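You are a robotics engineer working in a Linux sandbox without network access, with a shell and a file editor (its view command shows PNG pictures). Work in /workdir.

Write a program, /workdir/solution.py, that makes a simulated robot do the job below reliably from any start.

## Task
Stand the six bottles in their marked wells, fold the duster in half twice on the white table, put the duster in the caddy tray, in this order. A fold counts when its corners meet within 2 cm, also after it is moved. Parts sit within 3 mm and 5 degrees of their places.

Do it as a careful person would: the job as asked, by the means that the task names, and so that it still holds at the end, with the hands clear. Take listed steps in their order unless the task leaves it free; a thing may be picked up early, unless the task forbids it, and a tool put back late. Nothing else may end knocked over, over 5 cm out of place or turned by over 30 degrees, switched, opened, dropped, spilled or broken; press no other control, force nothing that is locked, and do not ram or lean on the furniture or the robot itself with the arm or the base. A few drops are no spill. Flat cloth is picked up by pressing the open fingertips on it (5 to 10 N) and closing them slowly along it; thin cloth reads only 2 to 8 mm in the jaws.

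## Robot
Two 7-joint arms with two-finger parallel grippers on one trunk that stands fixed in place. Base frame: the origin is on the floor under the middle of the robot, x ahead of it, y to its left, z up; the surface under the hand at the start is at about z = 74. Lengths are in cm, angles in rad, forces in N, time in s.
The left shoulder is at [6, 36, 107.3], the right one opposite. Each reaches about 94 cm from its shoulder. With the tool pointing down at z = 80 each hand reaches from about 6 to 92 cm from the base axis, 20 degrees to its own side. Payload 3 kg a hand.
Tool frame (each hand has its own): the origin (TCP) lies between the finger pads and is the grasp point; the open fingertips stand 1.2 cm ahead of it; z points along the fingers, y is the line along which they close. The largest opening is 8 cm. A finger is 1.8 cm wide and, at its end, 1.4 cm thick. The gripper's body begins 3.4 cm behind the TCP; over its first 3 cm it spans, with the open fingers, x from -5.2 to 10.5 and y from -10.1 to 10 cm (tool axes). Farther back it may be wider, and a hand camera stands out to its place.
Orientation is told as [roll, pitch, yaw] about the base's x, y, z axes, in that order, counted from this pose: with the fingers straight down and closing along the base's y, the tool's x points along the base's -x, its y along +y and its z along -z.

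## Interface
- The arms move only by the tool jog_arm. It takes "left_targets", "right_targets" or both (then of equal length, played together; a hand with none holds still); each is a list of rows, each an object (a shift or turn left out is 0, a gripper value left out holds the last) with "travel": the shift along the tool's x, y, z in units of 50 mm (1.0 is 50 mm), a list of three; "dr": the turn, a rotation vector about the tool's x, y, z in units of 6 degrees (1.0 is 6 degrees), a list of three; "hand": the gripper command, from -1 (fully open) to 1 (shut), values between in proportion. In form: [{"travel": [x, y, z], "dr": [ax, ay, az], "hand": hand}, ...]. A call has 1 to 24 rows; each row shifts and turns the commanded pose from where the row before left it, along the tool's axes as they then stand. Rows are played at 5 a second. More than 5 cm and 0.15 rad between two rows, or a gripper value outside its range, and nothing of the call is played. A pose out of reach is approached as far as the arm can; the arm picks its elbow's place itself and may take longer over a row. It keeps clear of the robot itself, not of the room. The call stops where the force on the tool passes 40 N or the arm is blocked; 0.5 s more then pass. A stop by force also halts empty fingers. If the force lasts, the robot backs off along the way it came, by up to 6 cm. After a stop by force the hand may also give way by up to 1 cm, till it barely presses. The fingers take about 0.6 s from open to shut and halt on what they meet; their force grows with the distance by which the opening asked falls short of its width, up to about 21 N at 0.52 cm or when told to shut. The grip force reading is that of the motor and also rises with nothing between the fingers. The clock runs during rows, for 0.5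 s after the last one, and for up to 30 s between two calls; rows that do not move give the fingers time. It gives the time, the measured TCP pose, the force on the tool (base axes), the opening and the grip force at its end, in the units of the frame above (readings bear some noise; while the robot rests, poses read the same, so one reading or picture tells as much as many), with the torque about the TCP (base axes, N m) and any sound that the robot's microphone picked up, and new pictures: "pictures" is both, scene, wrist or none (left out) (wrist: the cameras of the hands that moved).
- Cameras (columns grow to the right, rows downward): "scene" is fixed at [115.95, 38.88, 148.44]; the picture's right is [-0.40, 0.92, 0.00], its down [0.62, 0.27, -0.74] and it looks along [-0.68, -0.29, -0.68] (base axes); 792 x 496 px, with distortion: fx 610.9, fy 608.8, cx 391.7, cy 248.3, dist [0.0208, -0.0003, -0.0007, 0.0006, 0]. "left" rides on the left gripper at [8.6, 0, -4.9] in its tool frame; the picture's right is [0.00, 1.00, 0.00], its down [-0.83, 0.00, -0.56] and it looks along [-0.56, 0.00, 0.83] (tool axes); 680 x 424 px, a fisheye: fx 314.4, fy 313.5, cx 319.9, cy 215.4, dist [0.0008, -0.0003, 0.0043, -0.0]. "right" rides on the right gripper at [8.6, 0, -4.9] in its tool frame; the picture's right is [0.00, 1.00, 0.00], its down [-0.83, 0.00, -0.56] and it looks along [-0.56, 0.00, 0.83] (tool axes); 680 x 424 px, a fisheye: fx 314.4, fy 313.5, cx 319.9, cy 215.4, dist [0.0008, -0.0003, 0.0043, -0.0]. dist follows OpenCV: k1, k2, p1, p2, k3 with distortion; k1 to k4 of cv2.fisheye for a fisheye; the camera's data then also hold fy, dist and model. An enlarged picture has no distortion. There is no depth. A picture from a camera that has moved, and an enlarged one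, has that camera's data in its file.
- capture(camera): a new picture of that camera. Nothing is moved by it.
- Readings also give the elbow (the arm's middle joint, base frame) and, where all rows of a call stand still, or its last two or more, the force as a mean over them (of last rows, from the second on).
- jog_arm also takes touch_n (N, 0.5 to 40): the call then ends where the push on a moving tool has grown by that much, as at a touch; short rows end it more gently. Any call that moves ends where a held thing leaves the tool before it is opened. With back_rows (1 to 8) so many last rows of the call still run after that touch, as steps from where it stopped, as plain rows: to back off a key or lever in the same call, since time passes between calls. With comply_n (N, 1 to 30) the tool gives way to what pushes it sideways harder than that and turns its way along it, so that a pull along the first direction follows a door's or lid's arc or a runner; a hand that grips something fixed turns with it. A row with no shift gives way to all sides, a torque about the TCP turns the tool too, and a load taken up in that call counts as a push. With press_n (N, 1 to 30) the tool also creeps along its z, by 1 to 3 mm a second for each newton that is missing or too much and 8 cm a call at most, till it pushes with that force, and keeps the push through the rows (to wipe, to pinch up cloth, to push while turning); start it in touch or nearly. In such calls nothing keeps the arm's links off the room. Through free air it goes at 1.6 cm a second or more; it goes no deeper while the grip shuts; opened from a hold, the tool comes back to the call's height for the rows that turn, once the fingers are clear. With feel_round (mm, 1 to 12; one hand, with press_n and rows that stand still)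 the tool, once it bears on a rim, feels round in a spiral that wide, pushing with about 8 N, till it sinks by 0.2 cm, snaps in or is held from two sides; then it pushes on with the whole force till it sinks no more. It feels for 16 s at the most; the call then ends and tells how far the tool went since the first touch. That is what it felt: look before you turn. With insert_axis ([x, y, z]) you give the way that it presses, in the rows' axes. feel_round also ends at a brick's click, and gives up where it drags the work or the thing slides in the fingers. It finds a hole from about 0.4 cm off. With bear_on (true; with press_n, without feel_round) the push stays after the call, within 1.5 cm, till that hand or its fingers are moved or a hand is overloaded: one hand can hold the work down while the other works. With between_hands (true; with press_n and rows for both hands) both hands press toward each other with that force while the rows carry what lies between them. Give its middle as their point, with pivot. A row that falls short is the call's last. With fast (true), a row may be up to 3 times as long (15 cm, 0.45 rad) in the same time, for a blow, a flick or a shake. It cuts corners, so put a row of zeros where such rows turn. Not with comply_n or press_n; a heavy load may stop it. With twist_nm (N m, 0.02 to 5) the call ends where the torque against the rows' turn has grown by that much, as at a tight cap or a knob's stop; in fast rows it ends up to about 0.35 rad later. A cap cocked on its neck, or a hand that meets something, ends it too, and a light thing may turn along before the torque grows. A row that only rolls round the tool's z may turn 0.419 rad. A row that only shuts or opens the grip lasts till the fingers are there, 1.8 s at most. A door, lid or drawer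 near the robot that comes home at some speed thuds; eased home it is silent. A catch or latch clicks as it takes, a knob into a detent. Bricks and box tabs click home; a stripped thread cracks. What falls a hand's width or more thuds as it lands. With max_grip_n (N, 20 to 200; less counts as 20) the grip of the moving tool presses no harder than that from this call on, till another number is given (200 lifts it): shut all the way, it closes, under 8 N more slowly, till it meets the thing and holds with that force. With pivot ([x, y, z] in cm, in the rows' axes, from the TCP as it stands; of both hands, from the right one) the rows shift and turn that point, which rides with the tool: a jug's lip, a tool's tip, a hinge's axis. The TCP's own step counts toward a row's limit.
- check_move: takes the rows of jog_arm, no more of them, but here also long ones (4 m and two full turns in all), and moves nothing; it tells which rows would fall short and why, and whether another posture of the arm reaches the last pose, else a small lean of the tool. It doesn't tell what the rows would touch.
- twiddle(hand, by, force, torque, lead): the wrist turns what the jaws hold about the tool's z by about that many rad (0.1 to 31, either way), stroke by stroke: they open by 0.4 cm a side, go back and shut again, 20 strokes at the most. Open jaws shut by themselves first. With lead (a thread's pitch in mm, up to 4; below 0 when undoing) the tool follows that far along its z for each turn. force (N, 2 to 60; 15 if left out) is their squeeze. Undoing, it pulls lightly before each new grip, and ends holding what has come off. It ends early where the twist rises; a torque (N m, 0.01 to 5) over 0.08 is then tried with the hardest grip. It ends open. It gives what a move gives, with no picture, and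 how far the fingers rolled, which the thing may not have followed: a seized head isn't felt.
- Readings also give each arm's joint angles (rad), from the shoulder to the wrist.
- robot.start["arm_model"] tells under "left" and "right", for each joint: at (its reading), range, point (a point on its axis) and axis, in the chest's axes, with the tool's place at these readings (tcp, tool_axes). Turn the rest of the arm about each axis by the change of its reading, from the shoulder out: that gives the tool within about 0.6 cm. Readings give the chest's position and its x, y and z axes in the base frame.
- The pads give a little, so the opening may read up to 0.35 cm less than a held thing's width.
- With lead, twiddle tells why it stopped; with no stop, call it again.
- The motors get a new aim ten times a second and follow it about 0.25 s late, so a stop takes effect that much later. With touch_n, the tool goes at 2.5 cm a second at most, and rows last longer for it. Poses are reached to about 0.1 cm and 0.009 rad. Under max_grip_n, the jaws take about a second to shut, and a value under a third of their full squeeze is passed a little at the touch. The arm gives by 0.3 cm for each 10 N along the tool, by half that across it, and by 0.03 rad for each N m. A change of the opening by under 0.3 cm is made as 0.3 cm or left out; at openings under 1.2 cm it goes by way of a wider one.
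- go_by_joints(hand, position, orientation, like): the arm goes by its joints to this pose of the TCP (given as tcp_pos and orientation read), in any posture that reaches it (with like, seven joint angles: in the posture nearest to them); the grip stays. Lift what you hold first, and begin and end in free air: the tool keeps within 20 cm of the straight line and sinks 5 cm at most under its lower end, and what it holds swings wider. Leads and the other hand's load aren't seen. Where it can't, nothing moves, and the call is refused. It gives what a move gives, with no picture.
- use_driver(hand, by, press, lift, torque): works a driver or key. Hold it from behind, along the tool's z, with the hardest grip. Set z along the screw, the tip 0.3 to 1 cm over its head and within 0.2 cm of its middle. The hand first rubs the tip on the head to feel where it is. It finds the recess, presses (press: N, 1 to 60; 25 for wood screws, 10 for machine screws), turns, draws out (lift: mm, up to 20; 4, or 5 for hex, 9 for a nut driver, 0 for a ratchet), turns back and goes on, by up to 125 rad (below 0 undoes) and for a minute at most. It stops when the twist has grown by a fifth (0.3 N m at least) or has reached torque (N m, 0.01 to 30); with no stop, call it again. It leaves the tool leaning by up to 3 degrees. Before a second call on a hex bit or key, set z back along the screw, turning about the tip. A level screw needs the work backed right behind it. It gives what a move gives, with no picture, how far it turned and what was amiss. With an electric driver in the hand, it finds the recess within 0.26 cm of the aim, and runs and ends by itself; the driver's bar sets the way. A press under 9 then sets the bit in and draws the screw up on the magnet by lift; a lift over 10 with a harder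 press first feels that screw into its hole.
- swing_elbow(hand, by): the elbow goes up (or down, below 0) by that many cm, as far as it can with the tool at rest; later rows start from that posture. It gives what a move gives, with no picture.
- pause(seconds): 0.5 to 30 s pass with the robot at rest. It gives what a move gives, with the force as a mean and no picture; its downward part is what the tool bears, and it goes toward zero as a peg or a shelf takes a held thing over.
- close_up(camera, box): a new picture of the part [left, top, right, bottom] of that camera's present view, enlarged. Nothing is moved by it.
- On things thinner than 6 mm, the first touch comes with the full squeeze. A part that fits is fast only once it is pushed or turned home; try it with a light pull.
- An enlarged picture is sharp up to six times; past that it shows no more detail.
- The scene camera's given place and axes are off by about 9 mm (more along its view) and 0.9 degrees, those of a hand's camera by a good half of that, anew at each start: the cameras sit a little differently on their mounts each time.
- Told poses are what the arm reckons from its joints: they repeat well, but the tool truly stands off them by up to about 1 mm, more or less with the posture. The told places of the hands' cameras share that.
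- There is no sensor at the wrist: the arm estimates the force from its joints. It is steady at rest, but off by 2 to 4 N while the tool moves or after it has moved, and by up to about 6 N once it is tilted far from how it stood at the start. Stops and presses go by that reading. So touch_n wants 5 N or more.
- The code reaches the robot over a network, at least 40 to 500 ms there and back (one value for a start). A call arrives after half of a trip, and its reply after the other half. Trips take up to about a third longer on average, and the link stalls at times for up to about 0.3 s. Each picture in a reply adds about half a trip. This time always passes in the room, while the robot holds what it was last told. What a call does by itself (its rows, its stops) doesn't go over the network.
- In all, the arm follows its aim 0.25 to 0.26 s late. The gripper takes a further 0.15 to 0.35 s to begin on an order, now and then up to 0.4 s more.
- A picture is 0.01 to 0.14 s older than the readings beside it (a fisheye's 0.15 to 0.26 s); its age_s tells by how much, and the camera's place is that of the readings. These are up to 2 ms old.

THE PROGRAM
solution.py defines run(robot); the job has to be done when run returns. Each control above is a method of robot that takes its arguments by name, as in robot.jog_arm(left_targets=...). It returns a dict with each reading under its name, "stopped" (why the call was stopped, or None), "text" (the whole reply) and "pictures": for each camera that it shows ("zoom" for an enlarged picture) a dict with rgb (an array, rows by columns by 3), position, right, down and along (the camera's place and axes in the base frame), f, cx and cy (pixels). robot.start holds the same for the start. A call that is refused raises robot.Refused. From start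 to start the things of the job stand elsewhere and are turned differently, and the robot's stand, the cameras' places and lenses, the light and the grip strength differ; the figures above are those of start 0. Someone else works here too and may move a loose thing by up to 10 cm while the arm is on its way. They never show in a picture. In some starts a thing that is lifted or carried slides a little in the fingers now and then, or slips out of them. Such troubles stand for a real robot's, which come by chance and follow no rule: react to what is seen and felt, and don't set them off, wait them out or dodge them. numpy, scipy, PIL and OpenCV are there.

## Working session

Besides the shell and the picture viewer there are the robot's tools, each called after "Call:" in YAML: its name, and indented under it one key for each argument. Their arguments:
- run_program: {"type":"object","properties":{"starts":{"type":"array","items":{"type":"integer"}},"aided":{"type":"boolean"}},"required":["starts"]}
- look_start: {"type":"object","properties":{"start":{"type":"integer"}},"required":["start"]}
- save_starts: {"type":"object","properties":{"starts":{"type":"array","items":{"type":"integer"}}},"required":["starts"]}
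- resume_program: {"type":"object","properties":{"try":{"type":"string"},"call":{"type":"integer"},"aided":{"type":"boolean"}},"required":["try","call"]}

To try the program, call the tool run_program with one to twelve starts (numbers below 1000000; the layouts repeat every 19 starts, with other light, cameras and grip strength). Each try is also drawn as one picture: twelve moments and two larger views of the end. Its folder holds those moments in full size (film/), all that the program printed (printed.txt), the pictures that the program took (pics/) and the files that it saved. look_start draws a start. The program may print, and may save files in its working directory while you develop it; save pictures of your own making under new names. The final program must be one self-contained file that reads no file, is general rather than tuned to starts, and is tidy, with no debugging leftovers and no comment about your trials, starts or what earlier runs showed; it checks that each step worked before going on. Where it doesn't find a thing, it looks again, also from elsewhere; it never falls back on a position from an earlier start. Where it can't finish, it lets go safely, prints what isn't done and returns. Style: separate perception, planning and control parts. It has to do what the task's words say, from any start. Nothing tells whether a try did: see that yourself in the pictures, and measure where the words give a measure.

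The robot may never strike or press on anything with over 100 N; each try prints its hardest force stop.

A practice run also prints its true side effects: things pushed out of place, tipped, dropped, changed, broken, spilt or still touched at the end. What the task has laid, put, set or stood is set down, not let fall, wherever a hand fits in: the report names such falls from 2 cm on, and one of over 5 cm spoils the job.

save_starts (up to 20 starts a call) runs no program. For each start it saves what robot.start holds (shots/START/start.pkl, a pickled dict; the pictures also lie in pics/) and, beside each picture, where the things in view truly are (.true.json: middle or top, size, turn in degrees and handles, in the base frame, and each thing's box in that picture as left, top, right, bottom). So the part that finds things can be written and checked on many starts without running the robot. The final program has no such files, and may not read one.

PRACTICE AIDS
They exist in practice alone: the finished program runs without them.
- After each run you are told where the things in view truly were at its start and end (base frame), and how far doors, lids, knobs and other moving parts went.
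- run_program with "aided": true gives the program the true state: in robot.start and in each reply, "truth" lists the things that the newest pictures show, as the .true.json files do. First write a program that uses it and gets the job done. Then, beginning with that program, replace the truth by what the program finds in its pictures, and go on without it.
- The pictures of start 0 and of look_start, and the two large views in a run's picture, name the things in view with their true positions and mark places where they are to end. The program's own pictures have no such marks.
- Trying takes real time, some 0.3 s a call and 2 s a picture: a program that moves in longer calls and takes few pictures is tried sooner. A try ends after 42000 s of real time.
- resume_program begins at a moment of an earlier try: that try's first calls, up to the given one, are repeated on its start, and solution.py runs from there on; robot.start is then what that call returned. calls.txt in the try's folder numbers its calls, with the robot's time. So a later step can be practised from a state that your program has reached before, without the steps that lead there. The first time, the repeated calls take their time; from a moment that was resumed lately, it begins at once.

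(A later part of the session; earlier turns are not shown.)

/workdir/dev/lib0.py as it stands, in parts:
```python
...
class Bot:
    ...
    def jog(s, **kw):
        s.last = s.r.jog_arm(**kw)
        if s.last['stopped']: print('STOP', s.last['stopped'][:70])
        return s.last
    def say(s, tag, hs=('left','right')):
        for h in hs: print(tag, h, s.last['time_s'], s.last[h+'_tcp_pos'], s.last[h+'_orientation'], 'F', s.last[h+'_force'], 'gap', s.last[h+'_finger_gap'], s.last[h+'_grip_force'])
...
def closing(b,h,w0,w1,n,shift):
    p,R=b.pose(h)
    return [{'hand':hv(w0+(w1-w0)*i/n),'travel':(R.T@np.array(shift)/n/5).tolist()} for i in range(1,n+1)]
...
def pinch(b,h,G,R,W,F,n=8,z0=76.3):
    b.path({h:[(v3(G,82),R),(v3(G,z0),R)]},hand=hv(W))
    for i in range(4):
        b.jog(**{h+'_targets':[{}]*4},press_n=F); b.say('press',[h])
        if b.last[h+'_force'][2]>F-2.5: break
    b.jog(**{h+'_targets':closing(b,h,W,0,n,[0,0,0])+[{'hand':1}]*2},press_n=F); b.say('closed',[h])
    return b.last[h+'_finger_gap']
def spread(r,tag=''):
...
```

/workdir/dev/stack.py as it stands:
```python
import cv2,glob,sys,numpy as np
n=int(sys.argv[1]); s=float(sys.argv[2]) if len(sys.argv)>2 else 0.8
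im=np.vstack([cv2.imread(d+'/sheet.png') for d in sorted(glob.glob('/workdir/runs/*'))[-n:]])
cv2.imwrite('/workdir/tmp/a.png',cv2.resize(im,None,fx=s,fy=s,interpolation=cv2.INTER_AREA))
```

Call:
resume_program:
  try: "009_start0"
  call: 84
  aided: true

```text
start 0: the program ran to its end; ended at 174 s after 20 calls; force stops 0; side effects: none; picture: runs/018_start0/film.png
truly, at the start (base frame, cm): wood oil bottle middle [63.5, 20.4, 78.3], turned 177.0 degrees; door cleaner bottle middle [69.1, 19.8, 78.3], turned -100.0 degrees; navy paint bottle middle [30.7, 20.5, 77.8], turned 26.0 degrees; grey paint bottle middle [79.6, 19.3, 77.8], turned -15.0 degrees; cherry stain bottle middle [54.0, 21.7, 78.0], turned 157.0 degrees; wood glue bottle middle [48.1, 24.3, 78.3], turned 165.0 degrees; duster middle [71.2, -0.4, 74.1], its own corners [[87.3, 12.7, 74.1], [58.2, 15.8, 74.2], [54.8, -13.7, 74.1], [84.4, -16.8, 74.2]], 100% lying open; white table top [84.0, -6.0, 74.0], turned -180.0 degrees; caddy tray top [39.5, 0.9, 74.6], turned -180.0 degrees; leaflet middle [51.8, -27.9, 87.3], turned 176.0 degrees; care caddy middle [39.5, 3.3, 75.5], turned -180.0 degrees
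truly, at the end (base frame, cm): wood oil bottle middle [49.6, 13.7, 78.9], turned 177.0 degrees; door cleaner bottle middle [45.0, 13.8, 78.9], turned -100.0 degrees; navy paint bottle middle [40.7, 13.8, 78.4], turned 26.0 degrees; grey paint bottle middle [36.6, 13.7, 78.4], turned -15.0 degrees; cherry stain bottle middle [32.6, 13.9, 78.6], turned 156.0 degrees; wood glue bottle middle [28.8, 13.9, 78.9], turned 165.0 degrees; duster middle [68.2, 7.7, 75.2], its own corners [[68.3, 12.2, 75.3], [66.6, 9.1, 75.6], [61.9, 16.9, 74.1], [66.4, 9.8, 74.1]], 25% lying open; white table top [84.0, -6.0, 74.0], turned -180.0 degrees; caddy tray top [39.5, 0.9, 74.6], turned -180.0 degrees; leaflet middle [51.8, -27.9, 87.3], turned 176.0 degrees; care caddy middle [39.5, 3.3, 75.5], turned -180.0 degrees; paint sample block middle [95.7, -4.5, 74.9], turned -87.0 degrees; brown mailer right inner wall middle [96.8, 11.2, 74.1], turned to 0.0 degrees (shut 90.0, open 0.0); brown mailer right wall top middle [100.5, 11.2, 74.1], turned to 0.0 degrees (shut 90.0, open 0.0); brown mailer right outer wall middle [104.2, 11.2, 74.1], turned to -0.0 degrees (shut 90.0, open 0.0); brown mailer right back ear middle [105.5, 2.3, 74.1], turned to 0.0 degrees (shut 90.0, open 0.0)
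truly, parts that move: brown mailer right inner wall turns from 90 (shut) to 0 (open) degrees: 0 at the start, 0 to 0 on the way, 0 at the end; brown mailer right wall top turns from 90 (shut) to 0 (open) degrees: 0 at the start, 0 to 0 on the way, 0 at the end; brown mailer right outer wall turns from 90 (shut) to 0 (open) degrees: -0 at the start, -0 to -0 on the way, -0 at the end; brown mailer right front ear turns from 90 (shut) to 0 (open) degrees: -0 at the start, -0 to -0 on the way, -0 at the end; brown mailer right back ear turns from 90 (shut) to 0 (open) degrees: 0 at the start, 0 to 0 on the way, 0 at the end; brown mailer right lid wing turns from 90 (shut) to 0 (open) degrees: 0 at the start, 0 to 0 on the way, 0 at the end
press left 152.5 [69.79, 12.7, 75.44] [0.002, 0.0, -0.115] F [-0.8, -0.7, 4.3] gap 5.82 0.0
closed left 154.8 [69.46, 9.89, 75.44] [0.005, -0.002, -0.114] F [1.9, 1.9, 7.7] gap 1.1 20.9
off 7.099062487473846 -4.506052795844882
hang corners [[71.4, 18.2, 82.6], [61.9, 16.9, 98.8], [61.6, 14.8, 74.3], [66.0, 8.1, 74.2]] top 102.0 open 0.15 {'centre': [67.6, 13.6, 86.2]}
half corners [[68.4, 10.7, 76.0], [61.6, -1.7, 83.3], [61.7, 15.4, 74.1], [66.0, 8.0, 74.2]] top 85.9 open 0.29 {'centre': [67.1, 4.5, 77.1]}
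half corners [[68.4, 10.7, 76.0], [61.6, -1.7, 83.3], [61.7, 15.4, 74.1], [66.0, 8.0, 74.2]] top 85.9 open 0.29 {'centre': [67.1, 4.5, 77.1]}
down left 169.0 [70.78, 7.28, 76.81] [0.0, -0.002, -0.002] F [0.8, -3.1, 1.4] gap 1.06 21.0
down corners [[68.2, 11.6, 75.3], [66.7, 8.1, 75.5], [62.2, 16.0, 74.1], [66.3, 8.4, 74.1]] top 78.9 open 0.22 {'centre': [68.2, 7.1, 75.2]}
end corners [[68.3, 12.2, 75.3], [66.6, 9.1, 75.6], [61.9, 16.9, 74.1], [66.4, 9.8, 74.1]] top 78.6 open 0.25 {'centre': [68.2, 7.7, 75.2]}
 AB 3.5 CD 8.4 AD 3.3 BC 9.2 AC 8.0 BD 1.7
end corners [[68.3, 12.2, 75.3], [66.6, 9.1, 75.6], [61.9, 16.9, 74.1], [66.4, 9.8, 74.1]] top 78.6 open 0.25 {'centre': [68.2, 7.7, 75.2]}
```

```bash
cd /workdir; python3 dev/stack.py 1; tail -1 $(ls -d runs/* | tail -1)/calls.txt
```

```text
104 173.9 s capture
```

View /workdir/tmp/a.png

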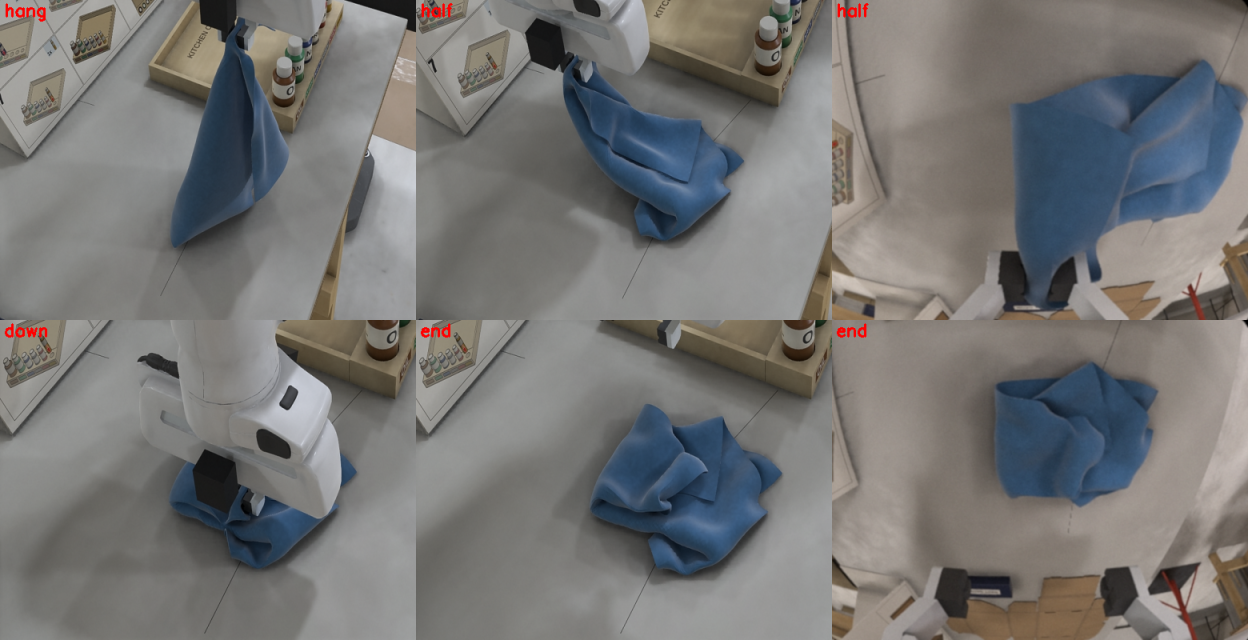

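```bash
cd /workdir/dev && python3 - <<'EOF'
s=open('lib0.py').read()
s=s.replace("""    b.jog(**{h+'_targets':closing(b,h,W,0,n,[0,0,0])+[{'hand':1}]*2},press_n=F); b.say('closed',[h])
    return""","""    step=W/n
    for i in range(4):
        W=b.last[h+'_finger_gap']
        b.jog(**{h+'_targets':closing(b,h,W,0,max(2,round(W/step)),[0,0,0])+[{'hand':1}]*2},press_n=F); b.say('closed',[h])
        if not b.last['stopped']: break
    return""")
open('lib0.py','w').write(s)
EOF
(cat lib0.py; echo "OFF,SH,W,F,N,TR=4.5,0,5.5,16,6,0"; cat e7.py) > ../solution.py
```

```text
(no output)
```

Call:
resume_program:
  try: "009_start0"
  call: 84
  aided: true

```text
start 0: the program ran to its end; ended at 166 s after 13 calls; force stops 0; side effects: none; picture: runs/019_start0/film.png
truly, at the start (base frame, cm): wood oil bottle middle [63.5, 20.4, 78.3], turned 177.0 degrees; door cleaner bottle middle [69.1, 19.8, 78.3], turned -100.0 degrees; navy paint bottle middle [30.7, 20.5, 77.8], turned 26.0 degrees; grey paint bottle middle [79.6, 19.3, 77.8], turned -15.0 degrees; cherry stain bottle middle [54.0, 21.7, 78.0], turned 157.0 degrees; wood glue bottle middle [48.1, 24.3, 78.3], turned 165.0 degrees; duster middle [71.2, -0.4, 74.1], its own corners [[87.3, 12.7, 74.1], [58.2, 15.8, 74.2], [54.8, -13.7, 74.1], [84.4, -16.8, 74.2]], 100% lying open; white table top [84.0, -6.0, 74.0], turned -180.0 degrees; caddy tray top [39.5, 0.9, 74.6], turned -180.0 degrees; leaflet middle [51.8, -27.9, 87.3], turned 176.0 degrees; care caddy middle [39.5, 3.3, 75.5], turned -180.0 degrees
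truly, at the end (base frame, cm): wood oil bottle middle [49.6, 13.7, 78.9], turned 177.0 degrees; door cleaner bottle middle [45.0, 13.8, 78.9], turned -100.0 degrees; navy paint bottle middle [40.7, 13.8, 78.4], turned 26.0 degrees; grey paint bottle middle [36.6, 13.7, 78.4], turned -15.0 degrees; cherry stain bottle middle [32.6, 13.9, 78.6], turned 156.0 degrees; wood glue bottle middle [28.8, 13.9, 78.9], turned 165.0 degrees; duster middle [67.5, 2.4, 75.0], its own corners [[59.2, -3.7, 74.5], [60.5, -0.3, 74.1], [58.5, -3.0, 74.9], [61.0, -3.9, 75.2]], 25% lying open; white table top [84.0, -6.0, 74.0], turned -180.0 degrees; caddy tray top [39.5, 0.9, 74.6], turned -180.0 degrees; care caddy middle [39.5, 3.3, 75.5], turned -180.0 degrees; brown mailer right inner wall middle [96.8, 11.2, 74.1], turned to 0.0 degrees (shut 90.0, open 0.0); leaflet middle [51.8, -27.9, 87.3], turned 176.0 degrees; paint sample block middle [95.7, -4.5, 74.9], turned -87.0 degrees; brown mailer right wall top middle [100.5, 11.2, 74.1], turned to 0.0 degrees (shut 90.0, open 0.0); brown mailer right outer wall middle [104.2, 11.2, 74.1], turned to -0.0 degrees (shut 90.0, open 0.0); brown mailer right back ear middle [105.5, 2.3, 74.1], turned to 0.0 degrees (shut 90.0, open 0.0)
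truly, parts that move: brown mailer right inner wall turns from 90 (shut) to 0 (open) degrees: 0 at the start, 0 to 0 on the way, 0 at the end; brown mailer right wall top turns from 90 (shut) to 0 (open) degrees: 0 at the start, 0 to 0 on the way, 0 at the end; brown mailer right outer wall turns from 90 (shut) to 0 (open) degrees: -0 at the start, -0 to -0 on the way, -0 at the end; brown mailer right back ear turns from 90 (shut) to 0 (open) degrees: 0 at the start, 0 to 0 on the way, 0 at the end; brown mailer right lid wing turns from 90 (shut) to 0 (open) degrees: 0 at the start, 0 to 0 on the way, 0 at the end
press left 152.1 [65.8, -0.09, 75.42] [0.0, -0.004, -0.112] F [-2.8, -1.8, 15.2] gap 5.54 0.0
closed left 155.4 [65.92, -0.18, 75.43] [0.002, -0.009, -0.11] F [-1.1, -0.6, 16.0] gap 0.35 20.9
closed corners [[62.2, 12.6, 74.1], [61.8, 12.3, 74.4], [59.3, -11.3, 74.2], [60.1, -11.5, 74.1]] top 77.3 open 0.43 {'centre': [68.1, -0.1, 74.4]}
top left 158.7 [65.01, -5.82, 90.19] [-0.004, 0.009, -0.108] F [0.5, -0.5, -0.2] gap 0.34 20.9
top corners [[58.8, -6.0, 76.7], [59.7, -3.7, 76.5], [57.0, -7.4, 79.3], [59.4, -6.8, 77.7]] top 91.4 open 0.11 {'centre': [66.2, -5.8, 83.0]}
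end corners [[59.2, -3.7, 74.5], [60.5, -0.3, 74.1], [58.5, -3.0, 74.9], [61.0, -3.9, 75.2]] top 77.3 open 0.25 {'centre': [67.5, 2.4, 75.0]}
 AB 3.7 CD 2.7 AD 1.9 BC 3.5 AC 1.1 BD 3.8
```

```bash
cd /workdir/dev; (cat lib0.py; echo "OFF,SH,W,F,N,TR=6,0,6,13,10,0"; cat e7.py) > ../solution.py
```

```text
(no output)
```

Call:
resume_program:
  try: "009_start0"
  call: 84
  aided: true

```text
start 0: the program ran to its end; ended at 170 s after 13 calls; force stops 0; side effects: none; picture: runs/020_start0/film.png
truly, at the start (base frame, cm): wood oil bottle middle [63.5, 20.4, 78.3], turned 177.0 degrees; door cleaner bottle middle [69.1, 19.8, 78.3], turned -100.0 degrees; navy paint bottle middle [30.7, 20.5, 77.8], turned 26.0 degrees; grey paint bottle middle [79.6, 19.3, 77.8], turned -15.0 degrees; cherry stain bottle middle [54.0, 21.7, 78.0], turned 157.0 degrees; wood glue bottle middle [48.1, 24.3, 78.3], turned 165.0 degrees; duster middle [71.2, -0.4, 74.1], its own corners [[87.3, 12.7, 74.1], [58.2, 15.8, 74.2], [54.8, -13.7, 74.1], [84.4, -16.8, 74.2]], 100% lying open; white table top [84.0, -6.0, 74.0], turned -180.0 degrees; caddy tray top [39.5, 0.9, 74.6], turned -180.0 degrees; leaflet middle [51.8, -27.9, 87.3], turned 176.0 degrees; care caddy middle [39.5, 3.3, 75.5], turned -180.0 degrees
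truly, at the end (base frame, cm): wood oil bottle middle [49.6, 13.7, 78.9], turned 177.0 degrees; door cleaner bottle middle [45.0, 13.8, 78.9], turned -100.0 degrees; navy paint bottle middle [40.7, 13.8, 78.4], turned 26.0 degrees; grey paint bottle middle [36.6, 13.7, 78.4], turned -15.0 degrees; cherry stain bottle middle [32.6, 13.9, 78.6], turned 156.0 degrees; wood glue bottle middle [28.8, 13.9, 78.9], turned 165.0 degrees; duster middle [68.3, 2.6, 74.7], its own corners [[60.4, -5.2, 74.1], [59.5, -1.9, 74.1], [60.2, -2.4, 74.6], [61.2, -3.0, 74.4]], 27% lying open; white table top [84.0, -6.0, 74.0], turned -180.0 degrees; caddy tray top [39.5, 0.9, 74.6], turned -180.0 degrees; care caddy middle [39.5, 3.3, 75.5], turned -180.0 degrees; brown mailer right inner wall middle [96.8, 11.2, 74.1], turned to 0.0 degrees (shut 90.0, open 0.0); paint sample block middle [95.7, -4.5, 74.9], turned -87.0 degrees; leaflet middle [51.8, -27.9, 87.3], turned 176.0 degrees; brown mailer right wall top middle [100.5, 11.2, 74.1], turned to 0.0 degrees (shut 90.0, open 0.0); brown mailer right outer wall middle [104.2, 11.2, 74.1], turned to -0.0 degrees (shut 90.0, open 0.0); brown mailer right back ear middle [105.5, 2.3, 74.1], turned to 0.0 degrees (shut 90.0, open 0.0)
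truly, parts that move: brown mailer right inner wall turns from 90 (shut) to 0 (open) degrees: 0 at the start, 0 to 0 on the way, 0 at the end; brown mailer right wall top turns from 90 (shut) to 0 (open) degrees: 0 at the start, 0 to 0 on the way, 0 at the end; brown mailer right outer wall turns from 90 (shut) to 0 (open) degrees: -0 at the start, -0 to -0 on the way, -0 at the end; brown mailer right back ear turns from 90 (shut) to 0 (open) degrees: 0 at the start, 0 to 0 on the way, 0 at the end; brown mailer right lid wing turns from 90 (shut) to 0 (open) degrees: 0 at the start, 0 to 0 on the way, 0 at the end
press left 152.9 [67.34, -0.24, 75.43] [-0.001, -0.006, -0.108] F [-2.8, 0.2, 13.2] gap 6.03 0.3
closed left 160.1 [67.4, -0.26, 75.43] [0.0, -0.005, -0.111] F [0.6, -2.3, 12.6] gap 1.06 17.9
closed corners [[62.4, 12.4, 74.1], [62.1, 12.3, 74.4], [59.5, -11.6, 74.2], [60.2, -11.8, 74.1]] top 77.2 open 0.43 {'centre': [68.3, -0.2, 74.4]}
top left 163.2 [66.44, -6.09, 90.25] [0.002, 0.005, -0.111] F [1.3, 0.3, -1.1] gap 0.34 21.3
top corners [[60.5, -4.3, 74.3], [60.6, -1.7, 76.5], [60.1, -5.6, 77.1], [61.1, -5.4, 76.7]] top 90.8 open 0.08 {'centre': [67.3, -5.9, 82.8]}
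end corners [[60.4, -5.2, 74.1], [59.5, -1.9, 74.1], [60.2, -2.4, 74.6], [61.2, -3.0, 74.4]] top 76.7 open 0.27 {'centre': [68.3, 2.6, 74.7]}
 AB 3.4 CD 1.2 AD 2.4 BC 1.0 AC 2.9 BD 2.0
```

```bash
cd /workdir; python3 dev/stack.py 2
```

```text
(no output)
```

View /workdir/tmp/a.png

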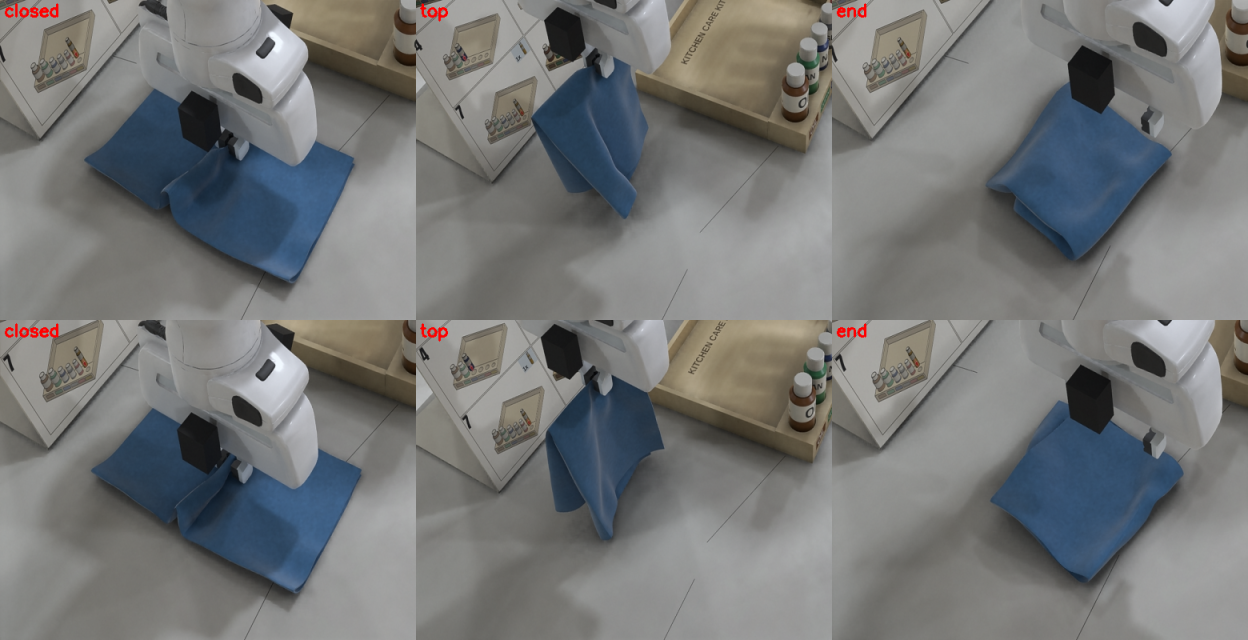

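```bash
cd /workdir; ls; ls dev runs | head -80; cat dev/lib0.py
```

```text
dev
pics
runs
shots
solution.py
start0
tmp
dev:
cal0.py
cam0.py
e1.py
e2.py
e3.py
e4.py
e5.py
e6.py
e7.py
e8.py
e9.py
lib0.py
stack.py

runs:
002_start1
003_start0
004_start0
005_start0
006_start0
007_start0
008_start0
009_start0
010_start0
011_start0
012_start0
013_start0
014_start0
015_start0
016_start0
017_start0
018_start0
019_start0
020_start0
import math, time, pickle
import numpy as np, cv2
from scipy.spatial.transform import Rotation as Rot, Slerp
DOWN = np.diag([-1.0, 1.0, -1.0])
def rpy2R(rpy): return Rot.from_euler('xyz', rpy).as_matrix() @ DOWN
def R2rpy(R): return Rot.from_matrix(R @ DOWN).as_euler('xyz')
def tool(yaw=0.0, tilt=0.0, toward=0.0):
    ax = np.array([math.sin(toward), -math.cos(toward), 0.0])
    return Rot.from_rotvec(ax*tilt).as_matrix() @ Rot.from_euler('z', yaw).as_matrix() @ DOWN
class Bot:
    def __init__(s, robot):
        s.r = robot; s.last = robot.start; s.n = 0
    def pose(s, h): return np.array(s.last[h+'_tcp_pos'], float), rpy2R(s.last[h+'_orientation'])
    def rows(s, h, way, counts, hand=None):
        p, R = s.pose(h); out = []
        for (q, Q), n in zip(way, counts):
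            q = np.array(q, float); Q = R if Q is None else Q
            w = Rot.from_matrix(R.T @ Q).as_rotvec() / n; d = (q - p) / n
            for i in range(n):
                row = {'travel': (R.T @ d / 5).tolist(), 'dr': (w / math.radians(6)).tolist()}
                if hand is not None: row['hand'] = hand
                out.append(row); R = R @ Rot.from_rotvec(w).as_matrix()
            p = q
        return out
    def path(s, ways, step=4.5, hand=None, **kw):
        L = len(next(iter(ways.values()))); counts = [1]*L
        for h, way in ways.items():
            p, R = s.pose(h)
            for i, (q, Q) in enumerate(way):
                Q = R if Q is None else Q
                counts[i] = max(counts[i], math.ceil(np.linalg.norm(np.array(q)-p)/step), math.ceil(Rot.from_matrix(R.T@Q).magnitude()/0.14))
                p, R = np.array(q, float), Q
        rows = {h: s.rows(h, w, counts, hand) for h, w in ways.items()}
        N = sum(counts); pics = kw.pop('pictures', None)
        for a in range(0, N, 24):
            k = dict(kw)
            if pics and a+24 >= N: k['pictures'] = pics
            s.last = s.r.jog_arm(**{h+'_targets': r[a:a+24] for h, r in rows.items()}, **k)
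            if s.last['stopped']: print('STOP', s.last['stopped'][:70]); break
        return s.last
    def move(s, h, p, R=None, **kw): return s.path({h: [(p, R)]}, **kw)
    def jog(s, **kw):
        s.last = s.r.jog_arm(**kw)
        if s.last['stopped']: print('STOP', s.last['stopped'][:70])
        return s.last
    def say(s, tag, hs=('left','right')):
        for h in hs: print(tag, h, s.last['time_s'], s.last[h+'_tcp_pos'], s.last[h+'_orientation'], 'F', s.last[h+'_force'], 'gap', s.last[h+'_finger_gap'], s.last[h+'_grip_force'])
def truth(reply):
    t = reply.get('truth') or []
    if isinstance(t, dict): t = t['things']
    return {x['name']: x for x in t}
def hv(gap): return 1-gap/4
def dust(reply, tag=''):
    d=truth(reply).get('duster')
    if d: print(tag, 'corners', d.get('own_corners'), 'top', d.get('top_z'), 'open', d.get('lies_open'), {k:v for k,v in d.items() if k not in ('name','corners','own_corners','top_z','lies_open','box')})
SHOTS=[]
def snap(b, pt, half=70, tag=''):
    if not hasattr(b,'sc'): b.sc=b.r.capture(camera='scene')['pictures']['scene']
    s=b.sc
    q=np.array([s['right'],s['down'],s['along']])@(np.array(pt)-s['position']); u,v=q[:2]/q[2]*s['f']+[s['cx'],s['cy']]
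    box=[max(0,int(u-half*1.3)),max(0,int(v-half)),min(791,int(u+half*1.3)),min(495,int(v+half))]
    z=b.r.close_up(camera='scene',box=box); dust(z,tag)
    im=cv2.resize(z['pictures']['zoom']['rgb'],(520,400),interpolation=cv2.INTER_AREA)[...,::-1].copy(); cv2.putText(im,tag,(5,20),0,0.7,(0,0,255),2); SHOTS.append(im)
    ims=SHOTS+[np.zeros_like(im)]*(-len(SHOTS)%3)
    cv2.imwrite('sheet.png',np.vstack([np.hstack(ims[i:i+3]) for i in range(0,len(ims),3)]))
def unit(v): v=np.array(v,float); return v/np.linalg.norm(v)
def v3(p,z): return np.array([p[0],p[1],z],float)
def ang(v): return math.atan2(v[1],v[0])
def touch(b,h,z=73.5):
    p,R=b.pose(h); b.move(h,v3(p,z),R,step=0.3,touch_n=5); b.say('touch',[h])
def closing(b,h,w0,w1,n,shift):
    p,R=b.pose(h)
    return [{'hand':hv(w0+(w1-w0)*i/n),'travel':(R.T@np.array(shift)/n/5).tolist()} for i in range(1,n+1)]
def wrist(b,h,tag):
    r=b.r.capture(camera=h); dust(r,tag)
    im=cv2.resize(r['pictures'][h]['rgb'][:,60:610],(520,400),interpolation=cv2.INTER_AREA)[...,::-1].copy(); cv2.putText(im,tag,(5,20),0,0.7,(0,0,255),2); SHOTS.append(im)
    ims=SHOTS+[np.zeros_like(im)]*(-len(SHOTS)%3)
    cv2.imwrite('sheet.png',np.vstack([np.hstack(ims[i:i+3]) for i in range(0,len(ims),3)]))

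def pinch(b,h,G,R,W,F,n=8,z0=76.3):
    b.path({h:[(v3(G,82),R),(v3(G,z0),R)]},hand=hv(W))
    for i in range(4):
        b.jog(**{h+'_targets':[{}]*4},press_n=F); b.say('press',[h])
        if b.last[h+'_force'][2]>F-2.5: break
    step=W/n
    for i in range(4):
        W=b.last[h+'_finger_gap']
        b.jog(**{h+'_targets':closing(b,h,W,0,max(2,round(W/step)),[0,0,0])+[{'hand':1}]*2},press_n=F); b.say('closed',[h])
        if not b.last['stopped']: break
    return b.last[h+'_finger_gap']
def spread(r,tag=''):
    c=np.array(truth(r)['duster']['own_corners']); d=lambda i,j: round(float(np.linalg.norm(c[i]-c[j])),1)
    print(tag,'AB',d(0,1),'CD',d(2,3),'AD',d(0,3),'BC',d(1,2),'AC',d(0,2),'BD',d(1,3))
def plow(b,h,E,inw,R,d,F=8,z0=76.0,out=1.3):
    W=min(d+out,7.9); G=E+inw*(d-W/2)
    b.path({h:[(v3(G,80),R),(v3(G,z0),R)]},hand=hv(W))
    for i in range(3):
        b.jog(**{h+'_targets':[{}]*4},press_n=F); b.say('press',[h])
        if b.last[h+'_force'][2]>F-4: break
    for i in range(3):
        W=b.last[h+'_finger_gap']; n=max(2,round(W/0.9))
        b.jog(**{h+'_targets':closing(b,h,W,0,n,inw*W/2)+[{'hand':1}]*2},press_n=F); b.say('closed',[h])
        if not b.last['stopped']: break
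```

```bash
cd /workdir; for f in dev/e5.py dev/e7.py dev/e3.py dev/cam0.py dev/cal0.py; do echo "=== $f"; cat $f; done
```

```text
=== dev/e5.py
def run(robot):
    b = Bot(robot); T = truth(robot.start)
    A,B,C,D=[v3(c,0) for c in T['duster']['own_corners']]
    M=(A+B+C+D)/4
    u=unit(A-B+D-C); v=unit(A-D+B-C); yaw=ang(u); W=4.0
    side={'left':1,'right':-1}
    R={h:tool(yaw-side[h]*math.pi/2) for h in side}
    G={h: M+v*side[h]*10 for h in side}
    b.path({h:[(v3(G[h]+v*side[h]*2,106),R[h]),(v3(G[h],90),R[h]),(v3(G[h],76.0),R[h])] for h in side},hand=hv(W)); b.say('pre')
    b.jog(**{h+'_targets':[{}]*5 for h in side},press_n=7); b.say('press')
    b.jog(**{h+'_targets':closing(b,h,W,0,8,[0,0,0])+[{'hand':1}]*3 for h in side},press_n=7); b.say('closed')
    snap(b,v3(M,76),130,'closed')
    b.path({h:[(v3(G[h],83),R[h])] for h in side},step=1.5)
    snap(b,v3(M,78),130,'half')
    X=M+u*-10
    b.path({h:[(v3(G[h],90),R[h]),(v3(G[h]-u*12,92),R[h])] for h in side},step=1.5); b.say('top')
    snap(b,v3(M-u*8,80),130,'top')
    b.path({h:[(v3(G[h]-u*11,89),R[h]),(v3(G[h]-u*3,82),R[h])] for h in side},step=1.5)
    snap(b,v3(M-u*8,78),130,'laying')
    b.path({h:[(v3(G[h]+u*3,76.3),R[h])] for h in side},step=1.5); b.say('end')
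    snap(b,v3(M-u*4,76),130,'down')
    b.jog(**{h+'_targets':closing(b,h,0,W,4,[0,0,0])+[{}]*2 for h in side})
    b.path({h:[(b.pose(h)[0]+[0,0,5],R[h])] for h in side},step=1.5)
    b.path({'left':[([60,22,100],tool(0))],'right':[([55,-15,108],tool(0))]})
    snap(b,v3(M-u*4,76),130,'end')
=== dev/e7.py
def run(robot):
    b = Bot(robot); r=robot.capture(camera='scene'); b.sc=r['pictures']['scene']; T = truth(r)
    A,B,C,D=[v3(c,0) for c in T['duster']['own_corners']]
    L=(A+B)/2; Rr=(C+D)/2; v=unit(L-Rr); u=np.array([v[1],-v[0],0]); yaw=ang(u)
    M=(L+Rr)/2+u*OFF+v*SH; h='left'; R=tool(yaw)
    b.path({'right':[([45,-38,112],tool(0))],'left':[(v3(M,84)+[0,6,0],R)]},hand=hv(W))
    g=pinch(b,h,M,R,W,F,n=N,z0=75.8)
    snap(b,v3(M,76),90,'closed')
    b.path({h:[(v3(M,91),R),(v3(M-v*6,91),R)]},step=2); b.say('top',[h])
    snap(b,v3(M,82),110,'top')
    b.path({h:[(v3(M-v*5,87),R),(v3(M+v*3,80),R),(v3(M+v*8,76.6),R)]},step=2)
    b.jog(**{h+'_targets':[{'hand':hv(W)}]})
    b.path({h:[(b.pose(h)[0]+[0,0,8],R)]},step=3)
    snap(b,v3(M,76),90,'end'); r=robot.capture(camera='scene'); spread(r)
    if not TR: return
    c=v3(np.mean(truth(r)['duster']['own_corners'],axis=0),0)
    E=c+v*14.3+u*OFF      # crease edge
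    G=E-v*1.5; W2=7.5
    b.path({h:[(v3(G,80),R),(v3(G,76.0),R)]},hand=hv(W2))
    b.jog(**{h+'_targets':[{}]*4},press_n=8); b.say('press',[h])
    b.jog(**{h+'_targets':closing(b,h,W2,0,8,-v*W2/2)+[{'hand':1}]*2},press_n=8); b.say('closed',[h])
    snap(b,v3(M,76),90,'closed')
    G=b.pose(h)[0]
    b.path({h:[(v3(G-v*3,82),R),(v3(G-v*9,92),R)]},step=2); b.say('top',[h])
    snap(b,v3(M,82),110,'top')
    R=tool(-math.pi/2); y=0.9+7.3-OFF
    b.path({h:[(v3(G-v*9,95),R),([31,y,94],R),([32,y,88],R),([40,y,81],R),([45,y,77.3],R)]},step=2.5)
    b.jog(**{h+'_targets':[{'hand':hv(5)}]})
    b.path({h:[(b.pose(h)[0]+[0,0,15],R)]},step=3)
    snap(b,[40,0,78],80,'end'); r=robot.capture(camera='scene'); spread(r)
=== dev/e3.py
WELL={'wood oil bottle':10.12,'door cleaner bottle':5.5,'navy paint bottle':1.19,'grey paint bottle':-2.9,'cherry stain bottle':-6.9,'wood glue bottle':-10.8}
def hv(gap): return 1-gap/4
def run(robot):
    b = Bot(robot); T = truth(robot.start)
    cx,cy,_=T['care caddy']['centre']; wy=cy+10.48
    for n,dx in WELL.items():
        x,y,_=T[n]['centre']; top=T[n]['foot_top_z'][1]; g=top-0.9
        R=tool(0)
        b.path({'left':[([x,y,92],R),([x,y,g+3],R)]},hand=hv(5))
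        b.jog(left_targets=[{}]*2)
        b.move('left',[x,y,g],R,step=1.5)
        b.jog(left_targets=[{'hand':1}]); b.say(n+' grip',['left'])
        b.path({'left':[([x,y,g+10],R),([cx+dx,wy,g+10],R),([cx+dx,wy,g+4],R)]})
        b.jog(left_targets=[{}]*2)
        b.move('left',[cx+dx,wy,g+3.6],R)
        b.jog(left_targets=[{}]*2,pictures='wrist' if dx>5 else 'none'); b.say('over',['left'])
        b.move('left',[cx+dx,wy,g-0.3],R,step=0.4,touch_n=6); b.say('down',['left'])
        b.jog(left_targets=[{'hand':hv(5)}])
        b.move('left',[cx+dx,wy,92],R)
    b.move('left',[62,10,104],tool(0),hand=-1)
    b.jog(left_targets=[{}]*2,pictures='both')
=== dev/cam0.py
import json, numpy as np, cv2
class View:
    def __init__(s, d):
        s.d = d; s.rgb = d['rgb']; s.p = np.array(d['position'], float)
        R = np.array([d['right'], d['down'], d['along']], float).T
        U,_,V = np.linalg.svd(R); s.R = U@V
        s.f = np.array([d['f'], d.get('fy', d['f'])]); s.c = np.array([d['cx'], d['cy']])
        s.model = d.get('model'); s.k = np.array(d.get('dist', np.zeros(5)), float)
    def project(s, P):
        q = (np.asarray(P, float) - s.p) @ s.R
        if s.model == 'fisheye':
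            r = np.hypot(q[...,0], q[...,1]); t = np.arctan2(r, q[...,2]); t2=t*t; k=s.k
            td = t*(1+t2*(k[0]+t2*(k[1]+t2*(k[2]+t2*k[3]))))
            u = q[...,:2]*(td/np.maximum(r,1e-9))[...,None]
        else:
            u = q[...,:2]/np.maximum(q[...,2:],1e-6); k=s.k
            r2=(u*u).sum(-1); g=1+r2*(k[0]+r2*(k[1]+r2*k[4])); x,y=u[...,0],u[...,1]
            u=np.stack([x*g+2*k[2]*x*y+k[3]*(r2+2*x*x), y*g+k[2]*(r2+2*y*y)+2*k[3]*x*y],-1)
        return u*s.f+s.c
    def ray(s, uv):
        u=(np.asarray(uv,float)-s.c)/s.f; k=s.k
        if s.model=='fisheye':
            td=np.linalg.norm(u,axis=-1); t=td.copy()
            for _ in range(8):
                t2=t*t; t=td/(1+t2*(k[0]+t2*(k[1]+t2*(k[2]+t2*k[3]))))
            q=np.concatenate([u*(np.sin(t)/np.maximum(td,1e-9))[...,None],np.cos(t)[...,None]],-1)
        else:
            v=u.copy()
            for _ in range(6):
                r2=(v*v).sum(-1); g=1+r2*(k[0]+r2*(k[1]+r2*k[4])); x,y=v[...,0],v[...,1]
                v=(u-np.stack([2*k[2]*x*y+k[3]*(r2+2*x*x), k[2]*(r2+2*y*y)+2*k[3]*x*y],-1))/g[...,None]
            q=np.concatenate([v,np.ones_like(v[...,:1])],-1); q/=np.linalg.norm(q,axis=-1,keepdims=True)
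        return q@s.R.T
    def onplane(s, uv, z):
        d=s.ray(uv); return s.p+d*((z-s.p[2])/d[...,2])[...,None]
    def top(s, x0,x1,y0,y1,z,res):
        X,Y=np.meshgrid(np.arange(x0,x1,res),np.arange(y0,y1,res),indexing='ij')
        uv=s.project(np.stack([X,Y,np.full_like(X,z)],-1)).astype(np.float32)
        return cv2.remap(s.rgb,uv[...,0],uv[...,1],cv2.INTER_LINEAR)
def load(path):
    d=json.load(open(path[:-4]+'.json')); d['rgb']=cv2.imread(path)[...,::-1].copy(); return View(d)
=== dev/cal0.py
from cam0 import *
from lib0 import *
import glob,re
from scipy.optimize import least_squares
run='../runs/005_start0/'
fs=sorted(glob.glob(run+'pics/*left.png'))[1:]
obs=[]
for f in fs:
    v=load(f); im=v.top(24,55,10.5,17,77,0.02)
    g=cv2.GaussianBlur(im[...,0].astype(np.float32),(0,0),2)
    bg=np.percentile(g[150:-150,60:-60],85)
    m=((g<bg*0.8)&(g>5)).astype(np.uint8)
    cs,_=cv2.findContours(m,cv2.RETR_LIST,cv2.CHAIN_APPROX_NONE)
    for c in cs:
        a=cv2.contourArea(c)*4e-4
        if 2<a<16:
            (u,w),(d1,d2),_=cv2.fitEllipse(c)
            if d2/d1<1.08:
                P=np.array([24+w*.02,10.5+u*.02,77]); k=int(np.argmin(abs(np.array([50,45.4,41,36.8,32.8,28.8])-P[0])))
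                obs.append((v,k,v.project(P),(d1+d2)*.01))
print(len(obs))
def res(x):
    out=[]
    for v,k,uv,d in obs:
        ray=v.ray(uv); R=v.R@Rot.from_rotvec(x[3:6]).as_matrix(); ray=R@v.R.T@ray; p=v.p+v.R@x[:3]
        P=p+ray*(x[6]-p[2])/ray[2]
        out+=list((P[:2]-x[7+2*k:9+2*k])/0.03)
    out+=list(x[:3]/0.4)+list(x[3:6]/0.007)+[(x[6]-77)/ZS]
    return out
for ZS in (0.01,10):
    x0=np.r_[np.zeros(6),77,np.array([[a,13.7] for a in [50,45.4,41,36.8,32.8,28.8]]).ravel()]
    r=least_squares(res,x0); print(np.round(r.x,3).tolist(), np.std(r.fun[:-7])*.03)
    C=np.linalg.inv(r.jac.T@r.jac); print(np.round(np.sqrt(np.diag(C))[:9],3))
print(np.round(r.fun[:-7]*.03,2).reshape(-1,2).T)
print([ (k,round(d,2)) for v,k,uv,d in obs])
```

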